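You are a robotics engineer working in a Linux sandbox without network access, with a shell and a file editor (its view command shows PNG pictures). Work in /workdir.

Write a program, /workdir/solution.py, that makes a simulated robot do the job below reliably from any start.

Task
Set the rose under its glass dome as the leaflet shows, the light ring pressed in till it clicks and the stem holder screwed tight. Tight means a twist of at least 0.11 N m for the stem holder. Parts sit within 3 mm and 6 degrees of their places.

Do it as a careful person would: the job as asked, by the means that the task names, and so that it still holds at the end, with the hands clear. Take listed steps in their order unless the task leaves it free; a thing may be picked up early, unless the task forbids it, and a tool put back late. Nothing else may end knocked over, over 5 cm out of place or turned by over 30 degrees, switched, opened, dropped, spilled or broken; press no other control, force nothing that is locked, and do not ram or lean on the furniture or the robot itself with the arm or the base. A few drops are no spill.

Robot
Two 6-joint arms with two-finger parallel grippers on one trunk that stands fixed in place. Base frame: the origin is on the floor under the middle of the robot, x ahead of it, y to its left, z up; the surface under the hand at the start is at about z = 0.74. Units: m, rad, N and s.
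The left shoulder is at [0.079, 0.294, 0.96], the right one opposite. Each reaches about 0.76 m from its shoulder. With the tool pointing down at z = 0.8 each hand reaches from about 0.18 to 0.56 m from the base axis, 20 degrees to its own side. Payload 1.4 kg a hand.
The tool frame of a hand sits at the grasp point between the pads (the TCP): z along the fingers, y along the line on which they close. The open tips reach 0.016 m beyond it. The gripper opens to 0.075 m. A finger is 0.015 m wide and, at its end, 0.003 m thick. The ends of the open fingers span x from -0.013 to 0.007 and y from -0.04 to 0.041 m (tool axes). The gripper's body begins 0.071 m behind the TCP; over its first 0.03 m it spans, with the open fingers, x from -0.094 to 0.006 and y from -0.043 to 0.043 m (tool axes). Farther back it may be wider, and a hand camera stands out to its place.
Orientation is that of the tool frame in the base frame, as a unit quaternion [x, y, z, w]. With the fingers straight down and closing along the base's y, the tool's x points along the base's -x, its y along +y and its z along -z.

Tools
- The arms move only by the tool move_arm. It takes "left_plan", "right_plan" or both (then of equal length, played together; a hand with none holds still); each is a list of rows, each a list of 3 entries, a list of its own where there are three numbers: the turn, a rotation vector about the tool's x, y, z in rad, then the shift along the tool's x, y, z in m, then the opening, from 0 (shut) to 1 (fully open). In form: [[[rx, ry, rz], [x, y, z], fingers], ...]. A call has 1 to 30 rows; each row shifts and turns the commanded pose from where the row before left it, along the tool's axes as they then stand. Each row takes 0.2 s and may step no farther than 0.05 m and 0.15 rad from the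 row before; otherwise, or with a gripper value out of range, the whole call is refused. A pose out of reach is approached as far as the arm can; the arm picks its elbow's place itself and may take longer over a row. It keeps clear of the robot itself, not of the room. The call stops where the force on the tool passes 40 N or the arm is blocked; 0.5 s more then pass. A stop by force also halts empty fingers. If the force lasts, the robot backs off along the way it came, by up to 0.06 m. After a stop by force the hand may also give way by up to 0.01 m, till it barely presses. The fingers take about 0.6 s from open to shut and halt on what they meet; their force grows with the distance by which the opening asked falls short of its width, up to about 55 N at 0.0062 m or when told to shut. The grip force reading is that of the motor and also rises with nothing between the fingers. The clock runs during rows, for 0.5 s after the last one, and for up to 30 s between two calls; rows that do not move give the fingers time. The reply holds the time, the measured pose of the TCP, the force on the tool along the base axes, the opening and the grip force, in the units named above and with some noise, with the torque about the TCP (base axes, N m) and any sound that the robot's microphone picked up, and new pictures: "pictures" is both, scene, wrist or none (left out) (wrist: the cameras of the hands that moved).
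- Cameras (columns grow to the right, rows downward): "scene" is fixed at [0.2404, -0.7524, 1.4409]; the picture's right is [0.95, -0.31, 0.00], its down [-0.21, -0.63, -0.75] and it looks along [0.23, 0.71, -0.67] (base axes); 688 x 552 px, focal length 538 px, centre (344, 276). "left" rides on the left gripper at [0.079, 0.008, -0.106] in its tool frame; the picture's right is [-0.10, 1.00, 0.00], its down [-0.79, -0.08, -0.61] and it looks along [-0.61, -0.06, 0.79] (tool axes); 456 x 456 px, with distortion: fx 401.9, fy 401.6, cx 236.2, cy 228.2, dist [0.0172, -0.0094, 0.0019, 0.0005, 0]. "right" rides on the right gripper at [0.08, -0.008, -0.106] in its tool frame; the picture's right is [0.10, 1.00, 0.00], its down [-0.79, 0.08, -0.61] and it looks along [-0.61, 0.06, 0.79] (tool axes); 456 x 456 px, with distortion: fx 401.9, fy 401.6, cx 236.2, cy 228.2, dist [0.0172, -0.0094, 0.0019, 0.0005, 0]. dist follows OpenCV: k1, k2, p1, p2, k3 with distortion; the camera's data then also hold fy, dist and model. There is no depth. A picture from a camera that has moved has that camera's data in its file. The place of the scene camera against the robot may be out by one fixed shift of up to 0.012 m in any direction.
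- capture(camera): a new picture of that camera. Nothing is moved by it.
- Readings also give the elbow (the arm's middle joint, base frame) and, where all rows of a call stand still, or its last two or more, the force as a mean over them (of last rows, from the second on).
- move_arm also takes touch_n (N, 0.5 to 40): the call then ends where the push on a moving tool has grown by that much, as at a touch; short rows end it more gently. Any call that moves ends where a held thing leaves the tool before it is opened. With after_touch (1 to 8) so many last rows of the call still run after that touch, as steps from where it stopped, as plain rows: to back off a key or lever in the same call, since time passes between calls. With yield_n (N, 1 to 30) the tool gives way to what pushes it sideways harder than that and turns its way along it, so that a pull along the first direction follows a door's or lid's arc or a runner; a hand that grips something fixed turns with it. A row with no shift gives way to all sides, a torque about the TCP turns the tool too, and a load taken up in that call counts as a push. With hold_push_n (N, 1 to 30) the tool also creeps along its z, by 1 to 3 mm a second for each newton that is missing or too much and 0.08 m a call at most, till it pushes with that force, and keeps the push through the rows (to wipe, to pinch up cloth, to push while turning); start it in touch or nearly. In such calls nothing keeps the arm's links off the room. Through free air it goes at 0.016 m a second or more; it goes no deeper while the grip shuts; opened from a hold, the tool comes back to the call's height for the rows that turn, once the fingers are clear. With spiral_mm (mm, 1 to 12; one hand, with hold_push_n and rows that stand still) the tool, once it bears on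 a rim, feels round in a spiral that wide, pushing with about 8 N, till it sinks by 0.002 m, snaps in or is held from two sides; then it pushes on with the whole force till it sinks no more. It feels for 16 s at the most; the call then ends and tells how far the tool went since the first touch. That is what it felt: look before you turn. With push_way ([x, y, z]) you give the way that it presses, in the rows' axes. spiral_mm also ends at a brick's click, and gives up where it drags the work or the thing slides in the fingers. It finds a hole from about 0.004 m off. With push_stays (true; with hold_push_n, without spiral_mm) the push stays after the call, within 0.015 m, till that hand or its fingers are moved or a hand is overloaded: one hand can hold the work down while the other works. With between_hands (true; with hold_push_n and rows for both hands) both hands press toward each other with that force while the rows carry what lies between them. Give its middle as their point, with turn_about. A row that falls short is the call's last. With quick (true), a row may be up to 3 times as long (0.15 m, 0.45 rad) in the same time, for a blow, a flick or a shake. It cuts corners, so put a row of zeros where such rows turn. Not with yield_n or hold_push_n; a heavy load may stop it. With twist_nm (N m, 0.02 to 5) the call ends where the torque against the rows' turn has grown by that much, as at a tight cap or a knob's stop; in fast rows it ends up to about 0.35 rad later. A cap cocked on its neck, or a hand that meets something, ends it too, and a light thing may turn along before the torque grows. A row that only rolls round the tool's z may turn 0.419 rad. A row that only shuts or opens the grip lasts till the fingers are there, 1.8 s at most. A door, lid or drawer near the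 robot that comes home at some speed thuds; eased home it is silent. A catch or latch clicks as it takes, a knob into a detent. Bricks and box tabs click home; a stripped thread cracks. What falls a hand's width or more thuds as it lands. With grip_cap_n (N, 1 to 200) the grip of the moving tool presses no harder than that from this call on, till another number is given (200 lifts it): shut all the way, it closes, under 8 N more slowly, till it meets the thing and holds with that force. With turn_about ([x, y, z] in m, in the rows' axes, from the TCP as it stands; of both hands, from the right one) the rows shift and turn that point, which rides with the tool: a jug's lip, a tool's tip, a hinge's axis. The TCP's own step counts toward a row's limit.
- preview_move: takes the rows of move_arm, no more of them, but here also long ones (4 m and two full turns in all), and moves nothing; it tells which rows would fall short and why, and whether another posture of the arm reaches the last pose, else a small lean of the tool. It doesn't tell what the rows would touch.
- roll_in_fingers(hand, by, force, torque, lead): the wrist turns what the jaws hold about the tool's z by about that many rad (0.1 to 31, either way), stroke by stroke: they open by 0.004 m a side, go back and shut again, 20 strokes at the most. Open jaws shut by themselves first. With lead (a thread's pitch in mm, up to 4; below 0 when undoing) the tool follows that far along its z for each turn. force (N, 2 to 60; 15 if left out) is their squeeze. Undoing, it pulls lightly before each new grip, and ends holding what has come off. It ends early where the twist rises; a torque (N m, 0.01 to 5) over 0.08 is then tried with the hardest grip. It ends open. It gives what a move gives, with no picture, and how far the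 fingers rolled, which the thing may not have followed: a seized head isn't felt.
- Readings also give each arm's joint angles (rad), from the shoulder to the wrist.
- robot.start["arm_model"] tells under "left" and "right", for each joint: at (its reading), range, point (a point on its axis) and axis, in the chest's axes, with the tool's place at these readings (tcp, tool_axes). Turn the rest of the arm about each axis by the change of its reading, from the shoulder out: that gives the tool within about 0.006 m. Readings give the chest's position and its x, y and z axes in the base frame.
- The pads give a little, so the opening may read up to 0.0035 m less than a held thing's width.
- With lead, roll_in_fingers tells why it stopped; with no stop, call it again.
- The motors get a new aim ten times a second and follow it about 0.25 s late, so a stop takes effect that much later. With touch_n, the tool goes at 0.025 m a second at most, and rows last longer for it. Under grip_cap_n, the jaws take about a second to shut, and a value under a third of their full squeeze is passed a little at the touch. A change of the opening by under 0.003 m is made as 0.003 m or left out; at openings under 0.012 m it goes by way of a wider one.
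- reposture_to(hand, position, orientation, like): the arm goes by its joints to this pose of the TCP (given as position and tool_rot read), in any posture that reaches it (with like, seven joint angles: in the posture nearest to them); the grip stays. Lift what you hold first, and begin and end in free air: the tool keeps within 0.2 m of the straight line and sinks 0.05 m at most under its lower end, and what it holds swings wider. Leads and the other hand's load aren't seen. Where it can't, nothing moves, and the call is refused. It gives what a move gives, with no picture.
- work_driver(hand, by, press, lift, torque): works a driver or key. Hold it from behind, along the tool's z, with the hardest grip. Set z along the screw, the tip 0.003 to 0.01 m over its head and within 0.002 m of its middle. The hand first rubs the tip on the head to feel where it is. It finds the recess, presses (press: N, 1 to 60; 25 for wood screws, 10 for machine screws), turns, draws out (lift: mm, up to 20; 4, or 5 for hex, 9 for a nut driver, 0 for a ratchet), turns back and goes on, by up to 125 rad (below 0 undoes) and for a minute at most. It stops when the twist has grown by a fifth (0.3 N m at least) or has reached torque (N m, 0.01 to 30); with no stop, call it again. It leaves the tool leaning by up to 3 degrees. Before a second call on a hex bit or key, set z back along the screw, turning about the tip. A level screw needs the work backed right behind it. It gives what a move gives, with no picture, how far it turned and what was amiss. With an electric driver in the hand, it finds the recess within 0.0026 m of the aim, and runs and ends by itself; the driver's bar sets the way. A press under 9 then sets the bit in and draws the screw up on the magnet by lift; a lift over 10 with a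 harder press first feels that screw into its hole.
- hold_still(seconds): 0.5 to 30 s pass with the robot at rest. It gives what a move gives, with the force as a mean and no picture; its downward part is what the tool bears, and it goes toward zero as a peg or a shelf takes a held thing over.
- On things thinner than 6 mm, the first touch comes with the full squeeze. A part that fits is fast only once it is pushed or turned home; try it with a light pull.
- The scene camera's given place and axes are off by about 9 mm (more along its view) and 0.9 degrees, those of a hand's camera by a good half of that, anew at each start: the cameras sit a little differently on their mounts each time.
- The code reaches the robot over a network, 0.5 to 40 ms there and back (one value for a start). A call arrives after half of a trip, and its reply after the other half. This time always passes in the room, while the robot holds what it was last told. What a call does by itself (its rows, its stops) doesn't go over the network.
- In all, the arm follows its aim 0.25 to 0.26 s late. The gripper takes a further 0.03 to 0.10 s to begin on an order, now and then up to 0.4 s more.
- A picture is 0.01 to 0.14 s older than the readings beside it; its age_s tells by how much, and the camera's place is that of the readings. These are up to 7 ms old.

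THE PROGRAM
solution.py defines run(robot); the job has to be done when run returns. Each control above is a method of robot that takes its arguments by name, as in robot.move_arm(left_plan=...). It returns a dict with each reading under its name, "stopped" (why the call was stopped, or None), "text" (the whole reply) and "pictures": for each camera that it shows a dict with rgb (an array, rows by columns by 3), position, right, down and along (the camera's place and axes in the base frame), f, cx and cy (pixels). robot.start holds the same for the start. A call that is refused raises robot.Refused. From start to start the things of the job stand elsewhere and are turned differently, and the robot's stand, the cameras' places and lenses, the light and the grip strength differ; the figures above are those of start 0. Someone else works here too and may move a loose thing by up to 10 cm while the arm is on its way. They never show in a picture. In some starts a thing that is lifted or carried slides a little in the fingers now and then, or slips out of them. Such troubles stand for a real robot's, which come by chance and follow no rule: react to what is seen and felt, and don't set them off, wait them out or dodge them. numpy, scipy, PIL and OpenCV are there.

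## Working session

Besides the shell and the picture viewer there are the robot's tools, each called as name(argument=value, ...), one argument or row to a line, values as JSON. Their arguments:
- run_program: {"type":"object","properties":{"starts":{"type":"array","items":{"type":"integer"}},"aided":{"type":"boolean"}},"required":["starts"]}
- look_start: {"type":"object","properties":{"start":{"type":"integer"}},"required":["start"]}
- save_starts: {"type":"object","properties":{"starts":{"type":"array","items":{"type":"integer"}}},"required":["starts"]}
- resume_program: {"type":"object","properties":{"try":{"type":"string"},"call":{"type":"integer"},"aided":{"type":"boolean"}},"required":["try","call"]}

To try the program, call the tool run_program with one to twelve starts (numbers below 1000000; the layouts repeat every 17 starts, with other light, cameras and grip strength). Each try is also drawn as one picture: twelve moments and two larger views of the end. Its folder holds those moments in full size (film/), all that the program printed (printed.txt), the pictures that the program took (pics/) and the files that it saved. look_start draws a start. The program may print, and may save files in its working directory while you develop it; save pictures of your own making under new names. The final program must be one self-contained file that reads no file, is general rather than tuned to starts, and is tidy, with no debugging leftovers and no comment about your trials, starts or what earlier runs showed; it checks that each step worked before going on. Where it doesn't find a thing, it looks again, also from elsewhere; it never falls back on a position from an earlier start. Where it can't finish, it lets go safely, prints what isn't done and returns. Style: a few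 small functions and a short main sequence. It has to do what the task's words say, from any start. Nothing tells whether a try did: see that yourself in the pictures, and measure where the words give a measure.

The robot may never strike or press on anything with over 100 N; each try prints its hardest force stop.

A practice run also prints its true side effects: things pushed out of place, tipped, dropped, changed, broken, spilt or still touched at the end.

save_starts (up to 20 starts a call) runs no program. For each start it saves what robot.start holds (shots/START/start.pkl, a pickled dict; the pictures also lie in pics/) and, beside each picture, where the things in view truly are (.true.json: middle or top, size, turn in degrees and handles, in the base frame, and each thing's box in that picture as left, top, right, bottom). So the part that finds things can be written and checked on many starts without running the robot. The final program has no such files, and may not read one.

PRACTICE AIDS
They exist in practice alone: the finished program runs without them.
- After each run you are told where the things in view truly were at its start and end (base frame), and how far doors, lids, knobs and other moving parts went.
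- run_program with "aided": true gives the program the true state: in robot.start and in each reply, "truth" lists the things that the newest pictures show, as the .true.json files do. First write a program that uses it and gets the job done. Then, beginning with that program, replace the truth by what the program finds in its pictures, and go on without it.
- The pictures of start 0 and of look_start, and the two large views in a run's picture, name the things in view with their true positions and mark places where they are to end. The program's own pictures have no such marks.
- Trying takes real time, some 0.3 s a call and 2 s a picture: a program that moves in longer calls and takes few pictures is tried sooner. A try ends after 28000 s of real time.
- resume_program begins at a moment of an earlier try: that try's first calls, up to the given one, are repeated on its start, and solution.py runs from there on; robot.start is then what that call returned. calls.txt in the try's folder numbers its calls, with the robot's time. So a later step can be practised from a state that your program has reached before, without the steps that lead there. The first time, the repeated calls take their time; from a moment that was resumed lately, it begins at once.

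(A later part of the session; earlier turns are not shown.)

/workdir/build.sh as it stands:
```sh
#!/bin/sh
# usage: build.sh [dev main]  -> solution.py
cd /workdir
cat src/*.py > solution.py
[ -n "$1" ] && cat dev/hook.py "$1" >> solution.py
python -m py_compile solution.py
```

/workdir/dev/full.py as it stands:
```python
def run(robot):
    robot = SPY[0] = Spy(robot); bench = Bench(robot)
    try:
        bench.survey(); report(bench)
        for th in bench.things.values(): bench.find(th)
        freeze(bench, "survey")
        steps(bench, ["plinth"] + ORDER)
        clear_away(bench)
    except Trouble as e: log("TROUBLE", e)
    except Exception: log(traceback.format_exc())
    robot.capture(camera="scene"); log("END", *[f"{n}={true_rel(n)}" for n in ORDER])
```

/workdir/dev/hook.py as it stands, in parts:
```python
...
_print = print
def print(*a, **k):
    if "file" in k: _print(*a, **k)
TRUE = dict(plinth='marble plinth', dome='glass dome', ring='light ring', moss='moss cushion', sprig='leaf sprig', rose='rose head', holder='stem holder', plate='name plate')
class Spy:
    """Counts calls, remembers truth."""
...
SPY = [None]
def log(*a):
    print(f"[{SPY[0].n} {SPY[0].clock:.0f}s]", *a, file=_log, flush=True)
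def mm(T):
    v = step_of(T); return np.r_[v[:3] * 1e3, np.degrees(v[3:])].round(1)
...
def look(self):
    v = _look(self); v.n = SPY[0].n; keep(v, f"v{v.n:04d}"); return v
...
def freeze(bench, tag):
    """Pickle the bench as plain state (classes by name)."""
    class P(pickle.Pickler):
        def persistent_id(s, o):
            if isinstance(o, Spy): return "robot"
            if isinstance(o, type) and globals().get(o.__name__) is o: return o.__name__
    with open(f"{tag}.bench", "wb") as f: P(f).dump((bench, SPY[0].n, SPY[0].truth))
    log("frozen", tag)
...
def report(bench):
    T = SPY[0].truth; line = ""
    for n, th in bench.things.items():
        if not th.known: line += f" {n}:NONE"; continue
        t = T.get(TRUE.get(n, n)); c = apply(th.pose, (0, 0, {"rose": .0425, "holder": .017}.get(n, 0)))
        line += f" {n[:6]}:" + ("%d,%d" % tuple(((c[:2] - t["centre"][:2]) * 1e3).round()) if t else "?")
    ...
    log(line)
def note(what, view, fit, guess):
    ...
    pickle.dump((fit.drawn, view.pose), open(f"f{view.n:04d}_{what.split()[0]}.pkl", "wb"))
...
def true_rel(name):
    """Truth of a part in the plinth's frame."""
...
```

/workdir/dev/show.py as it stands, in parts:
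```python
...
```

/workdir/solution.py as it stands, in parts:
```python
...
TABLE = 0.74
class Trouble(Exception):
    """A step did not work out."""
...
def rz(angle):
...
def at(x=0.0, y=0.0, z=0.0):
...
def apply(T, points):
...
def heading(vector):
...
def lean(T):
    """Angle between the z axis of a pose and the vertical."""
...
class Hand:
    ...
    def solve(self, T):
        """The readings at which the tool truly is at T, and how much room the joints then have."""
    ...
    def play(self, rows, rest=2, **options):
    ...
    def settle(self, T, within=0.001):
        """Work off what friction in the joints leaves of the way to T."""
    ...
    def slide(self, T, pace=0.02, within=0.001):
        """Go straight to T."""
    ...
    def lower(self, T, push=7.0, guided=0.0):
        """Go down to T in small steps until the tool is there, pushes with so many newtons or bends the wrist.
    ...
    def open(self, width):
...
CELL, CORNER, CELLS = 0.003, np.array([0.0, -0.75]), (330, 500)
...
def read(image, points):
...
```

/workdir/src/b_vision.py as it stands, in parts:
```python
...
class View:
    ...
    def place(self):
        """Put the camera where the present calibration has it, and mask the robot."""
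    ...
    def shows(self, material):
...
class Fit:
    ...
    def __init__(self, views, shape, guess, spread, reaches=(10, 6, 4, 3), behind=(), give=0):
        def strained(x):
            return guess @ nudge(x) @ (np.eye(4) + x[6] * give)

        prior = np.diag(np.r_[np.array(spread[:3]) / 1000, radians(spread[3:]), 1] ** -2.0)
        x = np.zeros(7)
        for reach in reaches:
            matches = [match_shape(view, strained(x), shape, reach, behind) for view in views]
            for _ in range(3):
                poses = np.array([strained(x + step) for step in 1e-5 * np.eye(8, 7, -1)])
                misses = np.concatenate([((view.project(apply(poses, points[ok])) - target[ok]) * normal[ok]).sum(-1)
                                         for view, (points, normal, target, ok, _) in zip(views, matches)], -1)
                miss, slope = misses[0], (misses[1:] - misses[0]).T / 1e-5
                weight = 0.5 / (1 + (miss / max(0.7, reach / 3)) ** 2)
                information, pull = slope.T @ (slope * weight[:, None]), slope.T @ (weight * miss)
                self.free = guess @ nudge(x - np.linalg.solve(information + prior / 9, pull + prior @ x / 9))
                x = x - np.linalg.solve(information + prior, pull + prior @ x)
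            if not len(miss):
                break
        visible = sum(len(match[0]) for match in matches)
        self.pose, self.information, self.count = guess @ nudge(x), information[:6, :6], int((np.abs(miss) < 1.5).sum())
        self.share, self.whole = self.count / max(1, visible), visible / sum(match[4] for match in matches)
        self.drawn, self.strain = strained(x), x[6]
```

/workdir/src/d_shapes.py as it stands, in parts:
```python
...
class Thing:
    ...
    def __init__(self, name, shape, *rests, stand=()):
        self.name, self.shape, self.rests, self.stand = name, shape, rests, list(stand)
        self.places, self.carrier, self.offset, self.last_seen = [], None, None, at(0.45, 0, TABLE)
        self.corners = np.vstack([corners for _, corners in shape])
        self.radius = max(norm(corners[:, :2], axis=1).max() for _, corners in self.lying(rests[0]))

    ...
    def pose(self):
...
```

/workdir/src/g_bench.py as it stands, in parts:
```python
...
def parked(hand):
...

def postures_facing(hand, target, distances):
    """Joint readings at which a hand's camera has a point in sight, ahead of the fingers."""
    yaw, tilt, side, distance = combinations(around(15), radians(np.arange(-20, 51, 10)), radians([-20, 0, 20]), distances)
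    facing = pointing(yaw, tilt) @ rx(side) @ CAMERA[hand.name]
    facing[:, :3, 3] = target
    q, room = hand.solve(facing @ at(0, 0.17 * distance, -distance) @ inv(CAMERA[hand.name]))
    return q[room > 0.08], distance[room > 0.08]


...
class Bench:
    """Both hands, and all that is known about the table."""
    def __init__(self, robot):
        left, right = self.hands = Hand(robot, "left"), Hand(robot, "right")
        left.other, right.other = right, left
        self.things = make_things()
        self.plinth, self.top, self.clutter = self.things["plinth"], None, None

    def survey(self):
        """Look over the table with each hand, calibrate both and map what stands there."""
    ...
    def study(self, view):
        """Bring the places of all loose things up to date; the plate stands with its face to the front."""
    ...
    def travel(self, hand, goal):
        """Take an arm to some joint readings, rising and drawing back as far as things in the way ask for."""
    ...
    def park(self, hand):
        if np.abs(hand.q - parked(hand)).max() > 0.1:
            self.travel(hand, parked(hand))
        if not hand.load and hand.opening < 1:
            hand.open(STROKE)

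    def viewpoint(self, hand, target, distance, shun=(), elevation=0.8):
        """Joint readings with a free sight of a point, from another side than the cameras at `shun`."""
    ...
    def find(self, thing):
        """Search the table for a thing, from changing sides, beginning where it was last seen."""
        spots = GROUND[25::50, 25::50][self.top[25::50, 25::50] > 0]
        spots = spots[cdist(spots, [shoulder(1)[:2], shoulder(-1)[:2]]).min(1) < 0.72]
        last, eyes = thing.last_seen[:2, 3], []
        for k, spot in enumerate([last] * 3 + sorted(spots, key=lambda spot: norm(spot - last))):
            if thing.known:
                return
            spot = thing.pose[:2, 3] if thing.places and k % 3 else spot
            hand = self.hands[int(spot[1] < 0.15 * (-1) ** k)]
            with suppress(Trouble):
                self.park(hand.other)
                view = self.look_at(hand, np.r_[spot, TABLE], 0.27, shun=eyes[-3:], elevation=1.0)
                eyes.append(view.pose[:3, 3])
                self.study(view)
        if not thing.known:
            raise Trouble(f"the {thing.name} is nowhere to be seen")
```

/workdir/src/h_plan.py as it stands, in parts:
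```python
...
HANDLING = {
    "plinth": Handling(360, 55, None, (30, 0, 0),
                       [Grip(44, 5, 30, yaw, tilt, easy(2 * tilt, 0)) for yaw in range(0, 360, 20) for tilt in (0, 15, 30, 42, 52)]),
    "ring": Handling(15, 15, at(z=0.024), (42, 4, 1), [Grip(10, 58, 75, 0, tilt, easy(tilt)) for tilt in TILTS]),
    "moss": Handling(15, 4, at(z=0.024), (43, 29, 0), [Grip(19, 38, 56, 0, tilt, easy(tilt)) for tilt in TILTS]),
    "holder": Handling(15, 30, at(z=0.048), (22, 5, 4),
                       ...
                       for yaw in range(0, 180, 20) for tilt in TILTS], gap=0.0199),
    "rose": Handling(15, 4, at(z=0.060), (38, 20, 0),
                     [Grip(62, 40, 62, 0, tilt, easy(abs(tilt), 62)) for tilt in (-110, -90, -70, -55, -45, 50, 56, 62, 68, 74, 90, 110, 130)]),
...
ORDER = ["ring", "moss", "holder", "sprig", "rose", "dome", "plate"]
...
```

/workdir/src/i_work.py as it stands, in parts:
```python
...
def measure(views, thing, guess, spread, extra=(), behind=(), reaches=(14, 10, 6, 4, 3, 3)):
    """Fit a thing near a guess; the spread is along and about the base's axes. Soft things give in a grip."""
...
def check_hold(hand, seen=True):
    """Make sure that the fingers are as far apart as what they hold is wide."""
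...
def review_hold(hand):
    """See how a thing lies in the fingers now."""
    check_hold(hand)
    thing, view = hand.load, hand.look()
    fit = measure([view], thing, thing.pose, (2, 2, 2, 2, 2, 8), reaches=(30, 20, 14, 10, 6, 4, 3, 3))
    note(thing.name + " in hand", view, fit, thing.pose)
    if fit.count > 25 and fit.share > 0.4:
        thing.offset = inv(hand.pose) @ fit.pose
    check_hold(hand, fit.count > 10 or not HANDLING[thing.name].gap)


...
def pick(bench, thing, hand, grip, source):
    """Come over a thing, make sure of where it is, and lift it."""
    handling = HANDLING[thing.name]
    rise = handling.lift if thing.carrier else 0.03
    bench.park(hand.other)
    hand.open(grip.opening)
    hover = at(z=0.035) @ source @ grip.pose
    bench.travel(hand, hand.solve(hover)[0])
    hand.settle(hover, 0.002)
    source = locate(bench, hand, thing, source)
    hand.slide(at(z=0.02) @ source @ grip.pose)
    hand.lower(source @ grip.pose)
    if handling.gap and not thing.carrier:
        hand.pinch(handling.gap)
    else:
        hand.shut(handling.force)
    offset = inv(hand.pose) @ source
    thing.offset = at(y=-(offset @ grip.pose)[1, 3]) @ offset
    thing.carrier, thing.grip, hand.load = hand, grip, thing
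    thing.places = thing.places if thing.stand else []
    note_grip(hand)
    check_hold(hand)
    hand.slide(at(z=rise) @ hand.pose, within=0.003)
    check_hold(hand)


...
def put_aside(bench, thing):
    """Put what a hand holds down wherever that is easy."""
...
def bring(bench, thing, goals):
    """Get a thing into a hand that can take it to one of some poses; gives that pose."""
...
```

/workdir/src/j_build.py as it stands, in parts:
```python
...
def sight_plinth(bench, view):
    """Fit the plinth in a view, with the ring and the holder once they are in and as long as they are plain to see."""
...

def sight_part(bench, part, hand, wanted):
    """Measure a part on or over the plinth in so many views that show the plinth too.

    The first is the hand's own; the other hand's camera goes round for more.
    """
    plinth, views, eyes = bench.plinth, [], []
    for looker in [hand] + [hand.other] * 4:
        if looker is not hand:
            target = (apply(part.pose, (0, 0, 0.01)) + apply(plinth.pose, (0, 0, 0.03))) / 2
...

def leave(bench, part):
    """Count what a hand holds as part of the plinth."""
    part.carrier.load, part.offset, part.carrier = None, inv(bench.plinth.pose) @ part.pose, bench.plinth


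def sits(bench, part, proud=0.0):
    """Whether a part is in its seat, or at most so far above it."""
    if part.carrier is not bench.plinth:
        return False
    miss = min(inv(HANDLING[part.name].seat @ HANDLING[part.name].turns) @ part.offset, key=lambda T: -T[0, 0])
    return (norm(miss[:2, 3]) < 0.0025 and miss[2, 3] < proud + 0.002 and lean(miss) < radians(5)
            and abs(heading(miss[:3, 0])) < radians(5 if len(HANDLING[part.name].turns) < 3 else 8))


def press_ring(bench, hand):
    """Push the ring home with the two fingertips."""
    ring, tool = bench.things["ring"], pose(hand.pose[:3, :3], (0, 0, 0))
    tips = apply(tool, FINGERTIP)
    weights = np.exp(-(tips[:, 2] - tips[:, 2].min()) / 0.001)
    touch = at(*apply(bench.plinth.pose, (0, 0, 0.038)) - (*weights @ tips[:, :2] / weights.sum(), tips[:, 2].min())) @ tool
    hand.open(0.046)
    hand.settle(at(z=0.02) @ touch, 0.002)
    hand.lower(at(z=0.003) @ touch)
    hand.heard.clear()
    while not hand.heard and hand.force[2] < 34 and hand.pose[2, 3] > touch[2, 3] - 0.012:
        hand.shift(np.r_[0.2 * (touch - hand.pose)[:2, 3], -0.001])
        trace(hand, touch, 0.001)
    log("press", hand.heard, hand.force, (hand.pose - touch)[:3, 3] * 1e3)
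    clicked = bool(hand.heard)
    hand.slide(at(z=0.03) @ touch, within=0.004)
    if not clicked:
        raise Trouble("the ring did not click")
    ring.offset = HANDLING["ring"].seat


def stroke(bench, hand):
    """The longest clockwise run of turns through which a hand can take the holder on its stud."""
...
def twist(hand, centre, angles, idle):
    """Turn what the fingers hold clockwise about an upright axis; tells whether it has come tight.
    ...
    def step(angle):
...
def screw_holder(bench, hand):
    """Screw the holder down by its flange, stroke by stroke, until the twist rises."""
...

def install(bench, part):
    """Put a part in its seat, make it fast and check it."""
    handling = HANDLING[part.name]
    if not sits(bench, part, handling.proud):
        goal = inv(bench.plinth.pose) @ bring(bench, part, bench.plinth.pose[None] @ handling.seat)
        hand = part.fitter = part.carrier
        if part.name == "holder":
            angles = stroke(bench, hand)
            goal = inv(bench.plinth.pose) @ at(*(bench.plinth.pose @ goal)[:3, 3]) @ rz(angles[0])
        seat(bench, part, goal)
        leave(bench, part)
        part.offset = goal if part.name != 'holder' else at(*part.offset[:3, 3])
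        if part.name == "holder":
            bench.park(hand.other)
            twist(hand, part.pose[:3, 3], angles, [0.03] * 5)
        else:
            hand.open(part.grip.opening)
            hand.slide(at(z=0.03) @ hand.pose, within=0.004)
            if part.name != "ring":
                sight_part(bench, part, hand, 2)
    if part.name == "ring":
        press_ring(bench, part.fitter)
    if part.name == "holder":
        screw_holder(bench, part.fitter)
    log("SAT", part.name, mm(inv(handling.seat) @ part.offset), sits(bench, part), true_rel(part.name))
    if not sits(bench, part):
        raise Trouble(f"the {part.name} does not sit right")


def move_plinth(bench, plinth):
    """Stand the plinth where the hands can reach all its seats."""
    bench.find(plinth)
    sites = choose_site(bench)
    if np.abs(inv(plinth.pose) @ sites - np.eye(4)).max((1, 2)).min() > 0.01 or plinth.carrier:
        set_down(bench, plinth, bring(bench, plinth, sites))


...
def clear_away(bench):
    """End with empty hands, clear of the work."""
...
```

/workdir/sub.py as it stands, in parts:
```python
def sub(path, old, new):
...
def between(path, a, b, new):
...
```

```bash
cd /workdir; awk '/plan rose/{p=1} /SAT rose/{print; p=0} p' runs/029_start2/log.txt | sed 's/[][]//g' | tr -s ' ' | cut -c1-130 | grep -av "plinth:"; for s in 0 3; do awk '/plan rose/{p=1} /SAT rose/{print; p=0} p' runs/029_start$s/log.txt | sed 's/[][]//g' | tr -s ' ' | cut -c1-130 | grep -av "plinth:\|part:"; done
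```

```text
749 963s plan rose right 2 70.0 0.45 -0.09 True
759 983s v759 r rose: -4.7 5.1 2.8 0.1 0.1 0.4 n=145 s=0.80 w=0.99
775 998s grip rose w 35.2 F 4.5 off -0.2 0. -2. -0.5 0.2 -0.1
777 1000s plan rose right 2 70.0 0.45 -0.09 True
782 1013s v782 r rose in hand: -2.3 -1.8 0.6 -0.5 2.2 -1.4 n=85 s=0.66 w=0.74
790 1027s v786 r rose part: -4. -3.1 3.7 -5.2 0.3 -2.5 n=156 s=0.71 w=0.77
790 1027s v790 l rose part: -4. -3.1 3.7 -5.2 0.3 -2.5 n=156 s=0.71 w=0.77
790 1027s miss -2.4 7.6 38.4 4.3 2.9 -2.6 T:-2,-1 y78 t4 z97-185
819 1048s down 0.0 0.0 -0.5 -1.5 -0.1 -1.1 0.3 -0.1 -0.1 -0.6 1.4
825 1054s v822 r rose part: -7.9 -1.4 0.7 -0.3 2. 0. n=10 s=0.05 w=0.87
825 1054s v825 l rose part: -7.9 -1.4 0.7 -0.3 2. 0. n=10 s=0.05 w=0.87
825 1054s AGAIN the rose is not where it should be
834 1079s plan rose left 10 90.0 0.45 -0.09 True
843 1098s v843 l rose: 4.8 17. 0.7 -0. -0. -13.2 n=168 s=0.88 w=0.84
858 1113s grip rose w 35.6 F 4.2 off 1. -0. -1.2 -0.2 0.1 -0. 
860 1115s plan rose left 10 90.0 0.45 -0.09 True
864 1126s v864 l rose in hand: 0.9 -0.8 0.9 -3.7 -0.8 2.9 n=177 s=0.82 w=0.83
877 1149s v872 r rose part: -6.1 -15. -2.5 -10.4 2.5 -0.1 n=125 s=0.86 w=0.60
877 1149s v877 r rose part: -6.1 -15. -2.5 -10.4 2.5 -0.1 n=125 s=0.86 w=0.60
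877 1149s miss 16.5 -4.5 37. -1.5 -10.8 0.3 T:5,-7 y42 t13 z93-188
906 1171s down 0.0 0.0 -0.5 -0.2 -0.5 -0.5 0.6 0.2 -1.3 -0.2 1.4
919 1199s v915 r rose part: 0.1 0.3 -0.2 -2.4 -1.5 -0.5 n=159 s=0.71 w=0.96
919 1199s v919 r rose part: 0.1 0.3 -0.2 -2.4 -1.5 -0.5 n=159 s=0.71 w=0.96
919 1199s SAT rose -0.2 0.2 -0.2 1.1 -2.7 -30.5 True T:-3,0 y42 t5 z60-149
1389 1577s plan rose right 10 90.0 0.43 0.14 True
1398 1597s v1398 r rose: -1.2 -1. 0.2 -0. 0. 0.1 n=175 s=0.85 w=0.98
1413 1611s grip rose w 34.1 F 4.5 off 0. 0. -0.3 0.1 0.1 0.2
1414 1613s plan rose right 10 90.0 0.43 0.14 True
1419 1627s v1419 r rose in hand: 0.1 1.7 0.5 0.9 -0.7 -0.6 n=168 s=0.83 w=0.85
1430 1648s miss 0.1 2.2 35.2 -0.7 1.9 -0.3 T:-3,-2 y255 t2 z97-183
1459 1669s down 0.0 0.0 -0.1 0.3 -0.5 -0.1 -0.1 0.3 -0.8 -0.8 0.4
1472 1698s SAT rose 0.9 -0.2 -0.3 -5.1 0.1 149.5 True T:-2,1 y256 t4 z60-148
1124 1319s plan rose right 8 68.0 0.34 0.09 True
1134 1340s v1134 r rose: 5.4 6.3 0.3 -0. -0. 1.5 n=160 s=0.82 w=0.99
1149 1355s grip rose w 36.7 F 3.0 off 0.5 -0. -2.6 -0.3 0. -0.3
1151 1357s plan rose right 8 68.0 0.34 0.09 True
1155 1367s v1155 r rose in hand: 0.4 1.1 -0.9 1.2 -0.3 0.4 n=158 s=0.79 w=0.83
1166 1390s miss -5.1 0.5 39. -0. 0.6 0.3 T:-4,-2 y144 t1 z101-187
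1195 1410s down 0.0 0.0 -2.1 -0.2 -0.4 -0.3 1.2 0. 0.8 -1.3 0.5
1206 1440s SAT rose -0.3 0.1 -1.3 -0.2 0.2 45.5 True T:0,1 y145 t2 z61-148
```

```bash
cd /workdir && python dev/show.py 029_start2 @130,1.4,4 782:rose 786:rose 790:rose 822 825 872:rose 877:rose 919:rose; ./t 029_start2 800 819 | tail -14
```

```text
806 1.0 -0.5 -0.2 17. 0.1 -0.5 -0.1 -0.9 -0.3 0.6
807 1.0 -0.6 0.1 15.5 0.1 -0.5 -0.1 -0.5 -1.5 1.6
808 1.1 -0.6 0. 14.9 0.2 -0.5 -0. -0.5 -0.3 0.7
809 1.3 -0.3 -0.5 13.6 0.2 -0.5 -0.1 -0.8 0.3 -0.1
810 1.6 -0.3 -0.5 12.2 0.2 -0.6 -0.1 0.3 -0.5 0.3
811 2.0 -0.3 -0.2 10.6 0.2 -0.6 -0.1 -0.5 -0.3 1.6
812 2.0 0.3 -0.2 9.4 0.5 -0.8 -0.2 -0.6 0.7 0.8
813 2.0 0.1 0.2 6.9 0.5 -0.8 -0.2 -0.1 0.3 0.7
814 1.7 0.3 0.3 5.5 0.6 -0.8 -0.1 -0.5 0.9 1.2
815 1.4 0.4 0. 3.7 0.7 -0.8 -0.1 -0.2 1.1 1.3
816 1.0 0.4 0. 2.6 0.8 -0.9 -0.2 -0.4 0.9 0. 
817 1.0 0.4 0. 2.2 0.8 -0.9 -0.2 -0.7 0.9 1. 
818 1.0 0.4 0. 0.5 0.8 -0.9 -0. 0.2 0.6 2. 
819 1.0 0.4 0.2 -0.2 0.7 -0.8 -0.1 -0.1 -0.6 1.4
```

View /workdir/tmp/a.png

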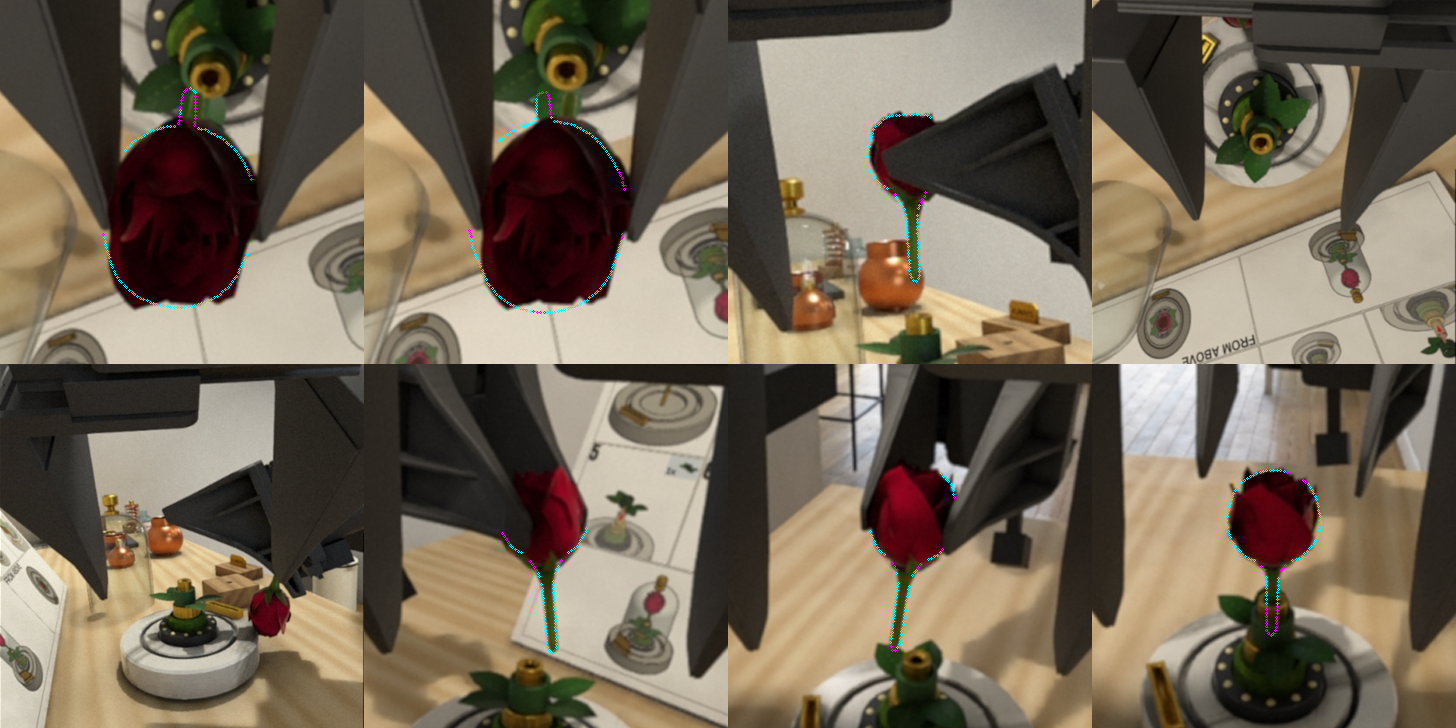

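```bash
cd /workdir && grep -ah "heard" runs/029_start[0-3]/log.txt | cut -c1-120 | sort -k3 | uniq -f2 | head; python - <<'E'
from sub import *
between('src/j_build.py','def sight_part','def leave','''def sight_round(bench, part, hand, wanted):
    """So many views of a part on or over the plinth, each set right by the plinth that it shows.

    The first is the hand's own; the other hand's camera looks from where it is, then goes round for more.
    """
    plinth, views, eyes = bench.plinth, [], []
    for k, looker in enumerate([hand] + [hand.other] * 4):
        if k > 1 or k == 1 and is_parked(looker):
            target = (apply(part.pose, (0, 0, 0.01)) + apply(plinth.pose, (0, 0, 0.03))) / 2
            with suppress(Trouble):
                bench.travel(looker, bench.viewpoint(looker, target, 0.27 if part.name == "dome" else 0.22, eyes, 0.55))
        view = looker.look()
        seen = sight_plinth(bench, view)
        if seen is not None and looker is hand:
            plinth.place.spot = seen
        if seen is not None and (looker is not hand or part.name != "rose"):  # its own camera can't see the stem
            view.pose = plinth.pose @ inv(seen) @ view.pose
            views.append(view)
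        if looker is not hand or views:
            eyes.append(view.pose[:3, 3])
        if len(views) == wanted:
            return views
    bench.study(view)
    raise Trouble("the plinth is not where it was seen")


def refit(part, views):
    """Measure how a part lies in the fingers or on the plinth; tells whether the views show it."""
    tilt = 2 if isinstance(part.carrier, Hand) or part.name == "rose" else 0.05
    fit = max((measure(views, part, at(*depth * views[0].pose[:3, 2]) @ part.pose, (3, 3, 3, tilt, tilt, 8))
               for depth in (0, -0.005, 0.005)), key=lambda fit: fit.count)
    for view in views: note(part.name + " part", view, fit, part.pose)
    shown = fit.count >= 25 and fit.count * fit.share >= 12
    if shown:
        part.offset = inv(part.carrier.pose) @ fit.pose
    return shown


def sight_part(bench, part, hand, wanted=2):
    """Measure a part against the plinth; gives the views."""
    views = sight_round(bench, part, hand, wanted)
    if not refit(part, views):
        if part.carrier is bench.plinth:
            part.last_seen, part.carrier, part.places = part.pose, None, []
        raise Trouble(f"the {part.name} is not where it should be")
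    return views


def tool_over(bench, part, goal, height):
    """The tool's pose at which the part that it holds is so high over a goal on the plinth."""
    return at(z=height) @ bench.plinth.pose @ goal @ inv(part.offset)


def line_up(bench, part, goal, height):
    """Work off the arm's sideways play, which the readings miss, if the hand's camera sees the plinth."""
    hand = part.carrier
    hand.lower(tool_over(bench, part, goal, height))
    for _ in range(8):
        view = hand.look()
        seen, across = sight_plinth(bench, view), view.pose[:3, 0] * (1, 1, 0)
        if seen is None:
            return
        shift = across * (across @ apply(seen - bench.plinth.pose, (0, 0, 0.05)))
        bench.plinth.place.spot = at(*shift) @ bench.plinth.place.spot
        miss = (tool_over(bench, part, goal, height) - hand.pose)[:3, 3]
        log("line", miss * 1e3)
        if norm(miss[:2]) < 0.0007:
            return
        hand.shift(0.7 * miss)


def start_by_sight(bench, part, goal):
    """Start a part into its seat whose light grip gives no feel; tells whether it is seen to be in."""
    hand, handling = part.carrier, HANDLING[part.name]
    hand.lower(tool_over(bench, part, goal, handling.entry - 0.002), handling.push, 0.002)
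    for side in (1, 1, -1, -1, -1, -1, 1, 1) if handling.gap else ():
        hand.shift(0.0015 * side * hand.pose[:3, 1] - (0, 0, 0.0004))
    hand.lower(tool_over(bench, part, goal, handling.entry - 0.008), handling.push, 1)
    review_hold(hand)
    sight_part(bench, part, hand)
    miss = (part.pose - bench.plinth.pose @ goal)[:3, 3]
    log("started", mm(inv(bench.plinth.pose @ goal) @ part.pose), true_rel(part.name))
    started = miss[2] < handling.entry - 0.0035 and norm(miss[:2]) < 0.0045
    if started:
        hand.slide(at(*miss) @ tool_over(bench, part, goal, 0), within=0.002)
    return started


def push_home(bench, part, goal):
    """Lower a part into its seat; tells whether it got there."""
    hand, handling = part.carrier, HANDLING[part.name]
    left = hand.lower(tool_over(bench, part, goal, 0), handling.push, handling.entry)
    if 0.003 < left < handling.entry - 0.005:
        left = hand.lower(tool_over(bench, part, goal, 0), handling.push, 1)
    log("down", mm(inv(bench.plinth.pose @ goal) @ part.pose), hand.force, true_rel(part.name))
    return left < max(handling.proud + 0.0035, handling.entry / 3)


PROBES = np.array([(0, 0), (1.5, 0), (-0.8, 1.3), (-0.8, -1.3), (0.9, 1.6), (-1.8, 0), (0.9, -1.6)]) / 1000


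def seat(bench, part, goal):
    """Line up what a hand holds and lower it to a pose on the plinth; where it catches, try a little aside."""
    hand, handling, light = part.carrier, HANDLING[part.name], part.name in ("sprig", "rose")
    bench.park(hand.other)
    bench.travel(hand, hand.solve(tool_over(bench, part, goal, handling.lift))[0])
    review_hold(hand)
    hand.slide(tool_over(bench, part, goal, handling.lift), within=0.002)
    for height in handling.stages:
        hand.lower(tool_over(bench, part, goal, height))
        hand.play([])
        sight_part(bench, part, hand)
        log("miss", mm(inv(bench.plinth.pose @ goal) @ part.pose), true_rel(part.name))
        hand.settle(tool_over(bench, part, goal, height), 0.002)
    for x, y in PROBES * (0.4 if light else 1):
        aside = at(x, y) @ goal
        line_up(bench, part, aside, handling.entry + 0.004)
        if (not light or start_by_sight(bench, part, aside)) and push_home(bench, part, aside):
            return
        hand.slide(at(z=handling.entry + 0.008 - (part.pose - bench.plinth.pose @ goal)[2, 3]) @ hand.pose, within=0.002)
        hand.settle(tool_over(bench, part, goal, handling.entry + 0.008), 0.002)
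    raise Trouble(f"the {part.name} did not go in")


''')
sub('src/h_plan.py','(38, 20, 0)','(38, 22, 0)')
sub('src/j_build.py',"def sits(bench, part, proud=0.0):","def sits(bench, part, proud=0.0, askew=4):")
sub('src/j_build.py',"lean(miss) < radians(5)\n            and abs(heading(miss[:3, 0])) < radians(5 if len(HANDLING[part.name].turns) < 3 else 8))","lean(miss) < radians(6)\n            and abs(heading(miss[:3, 0])) < radians(askew if len(HANDLING[part.name].turns) < 3 else 8))")
sub('src/j_build.py',"    hand.heard.clear()\n    while not hand.heard and","    while not clicked(hand) and")
sub('src/j_build.py',"    clicked = bool(hand.heard)\n","")
sub('src/j_build.py',"    if not clicked:\n","    if not clicked(hand):\n")
sub('src/j_build.py',"def press_ring",'''def clicked(hand):
    return any(word in str(hand.heard) for word in ("snap", "click"))


def press_ring''')
between('src/j_build.py','def install','def move_plinth','''def place(bench, part):
    """Fetch a part and put it into its seat; the holder is given its first turns."""
    goal = inv(bench.plinth.pose) @ bring(bench, part, bench.plinth.pose[None] @ HANDLING[part.name].seat)
    hand = part.fitter = part.carrier
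    hand.heard.clear()
    if part.name == "holder":
        angles = stroke(bench, hand)
        seat(bench, part, inv(bench.plinth.pose) @ at(*(bench.plinth.pose @ goal)[:3, 3]) @ rz(angles[0]))
        leave(bench, part, at(*apply(inv(bench.plinth.pose), part.pose[:3, 3])))
        bench.park(hand.other)
        twist(hand, part.pose[:3, 3], angles, [0.03] * 5)
    else:
        seat(bench, part, goal)
        leave(bench, part, goal)
        hand.open(part.grip.opening)
        hand.slide(at(z=0.03) @ hand.pose, within=0.004)


def install(bench, part):
    """Put a part in its seat, make it fast and check it; what covers the seat is taken off first."""
    for later in (bench.things[name] for name in ORDER[:ORDER.index(part.name):-1]):
        if later.carrier is bench.plinth:
            later.done = False
            bring(bench, later, later.pose[None])
            put_aside(bench, later)
    if not sits(bench, part, HANDLING[part.name].proud):
        place(bench, part)
    if part.name == "ring":
        press_ring(bench, part.fitter)
    elif part.name == "holder":
        screw_holder(bench, part.fitter)
    else:
        views, sprig = sight_part(bench, part, part.fitter), bench.things["sprig"]
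        if part.name == "rose" and refit(sprig, views):
            sprig.done = sits(bench, sprig, askew=5.5)
            log("sprig again", mm(sprig.offset), sprig.done, true_rel("sprig"))
    part.done = sits(bench, part)
    log("SAT", part.name, mm(inv(HANDLING[part.name].seat) @ part.offset), part.done, true_rel(part.name))
    if not part.done:
        raise Trouble(f"the {part.name} does not sit right")


''')
between('src/j_build.py','def leave','def sits','''def leave(bench, part, offset):
    """Count what a hand holds as part of the plinth."""
    part.carrier.load = None
    part.carrier, part.offset = bench.plinth, offset


''')
sub('src/d_shapes.py',"at(0.45, 0, TABLE)\n","at(0.45, 0, TABLE)\n        self.grip, self.fitter, self.done = None, None, False\n")
sub('src/g_bench.py',"def postures_facing","def is_parked(hand):\n    return np.abs(hand.q - parked(hand)).max() < 0.1\n\n\ndef postures_facing")
sub('src/g_bench.py',"        if np.abs(hand.q - parked(hand)).max() > 0.1:\n","        if not is_parked(hand):\n")
sub('src/g_bench.py','self.things["plinth"], None, None','self.things["plinth"], np.zeros(CELLS), np.zeros(CELLS, np.float32)')
sub('src/g_bench.py',"sorted(spots, key=lambda spot: norm(spot - last))):","sorted(spots, key=lambda spot: norm(spot - last))[:14]):")
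sub('src/i_work.py',"within=0.003)\n    check_hold(hand)\n","within=0.003)\n    (review_hold if handling.gap else check_hold)(hand)\n")
sub('src/i_work.py',"fit.count > 10 or","fit.count > 15 or")
sub('src/b_vision.py',"self.drawn, self.strain = strained(x), x[6]","self.drawn = strained(x)")
sub('src/j_build.py','''    bench.find(plinth)
    sites''','''    for name in ["plinth"] + ORDER:
        bench.find(bench.things[name])
    sites''')
open('/workdir/src/k_main.py','w').write('''
def run(robot):
    bench = Bench(robot)
    parts = [bench.things[name] for name in ORDER]
    try:
        persist(bench, lambda bench, plinth: bench.survey(), bench.plinth)
        persist(bench, move_plinth, bench.plinth)
        for _ in range(2 * len(parts)):
            if not all(part.done for part in parts):
                persist(bench, install, next(part for part in parts if not part.done))
    except (Trouble, robot.Refused) as trouble:
        print(f"Giving up: {trouble}")
    finally:
        clear_away(bench)
    undone = [part.name for part in parts if not part.done]
    print("Not done: " + ", ".join(undone) if undone else "The rose stands under its dome.")
''')
open('/workdir/dev/full.py','w').write('''

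_run, _persist = run, persist
def persist(bench, step, thing):
    SPY[0].bench = bench
    _persist(bench, step, thing)
    if step.__name__ == "<lambda>": report(bench)
    freeze(bench, "survey" if step.__name__ == "<lambda>" else thing.name)
_find = Bench.find
def find(self, thing):
    try: _find(self, thing)
    except Trouble as e:
        SPY[0].futile = SPY[0].__dict__.get("futile", 0) + 1; log("FUTILE", e, true_rel(thing.name) if thing.name in ORDER else "")
        raise RuntimeError("futile search")
Bench.find = find
def run(robot):
    robot = SPY[0] = Spy(robot); robot.Refused = robot.r.Refused
    try: _run(robot)
    except Exception: log("Error", traceback.format_exc()[-500:].replace("\\n", "|"))
    robot.capture(camera="scene"); log("END", *[f"{n}={true_rel(n)}" for n in ORDER])
''')
sub('dev/hook.py','''    if "file" in k: _print(*a, **k)''','''    if "file" in k: _print(*a, **k)
    elif not str(a[0]).startswith("Trying"): log("TROUBLE" if "rose stands" not in a[0] else "DONE", *a)''')
open('/workdir/strip.py','w').write('''"""Build the final program: the sources without the logging lines."""
import glob, re
s = "".join(open(f).read() for f in sorted(glob.glob("/workdir/src/*.py")))
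s = re.sub(r"^ *(for view in views: )?(log|note|note_grip|trace)\\(.*\\n", "", s, flags=re.M)
s = s.replace("        self.drawn = strained(x)\\n", "")
s = s.replace("fit.pose, fit.drawn = fit.pose @ inv(frame) @ guess, fit.drawn @ inv(frame) @ shaped", "fit.pose = fit.pose @ inv(frame) @ guess")
s = re.sub(r"\\n+(# -{20,}|def |class )", r"\\n\\n\\n\\1", s)
assert not re.search(r"\\b(drawn|true_rel|SPY)\\b", s)
open("/workdir/solution.py", "w").write(s)
''')
open('/workdir/build.sh','w').write('''#!/bin/sh
# usage: build.sh [dev main]  -> solution.py (no argument: the final program)
cd /workdir
if [ -n "$1" ]; then cat src/*.py dev/hook.py "$1" > solution.py; else python strip.py; fi
python -m py_compile solution.py
''')
E
./build.sh && wc solution.py && python -m pyflakes solution.py 2>&1 | head; ./build.sh dev/full.py
```

```text
[219 318s] !! move_arm None {'heard': 'snap'} []
 1767 10681 85392 solution.py
python3.13: No module named pyflakes
```

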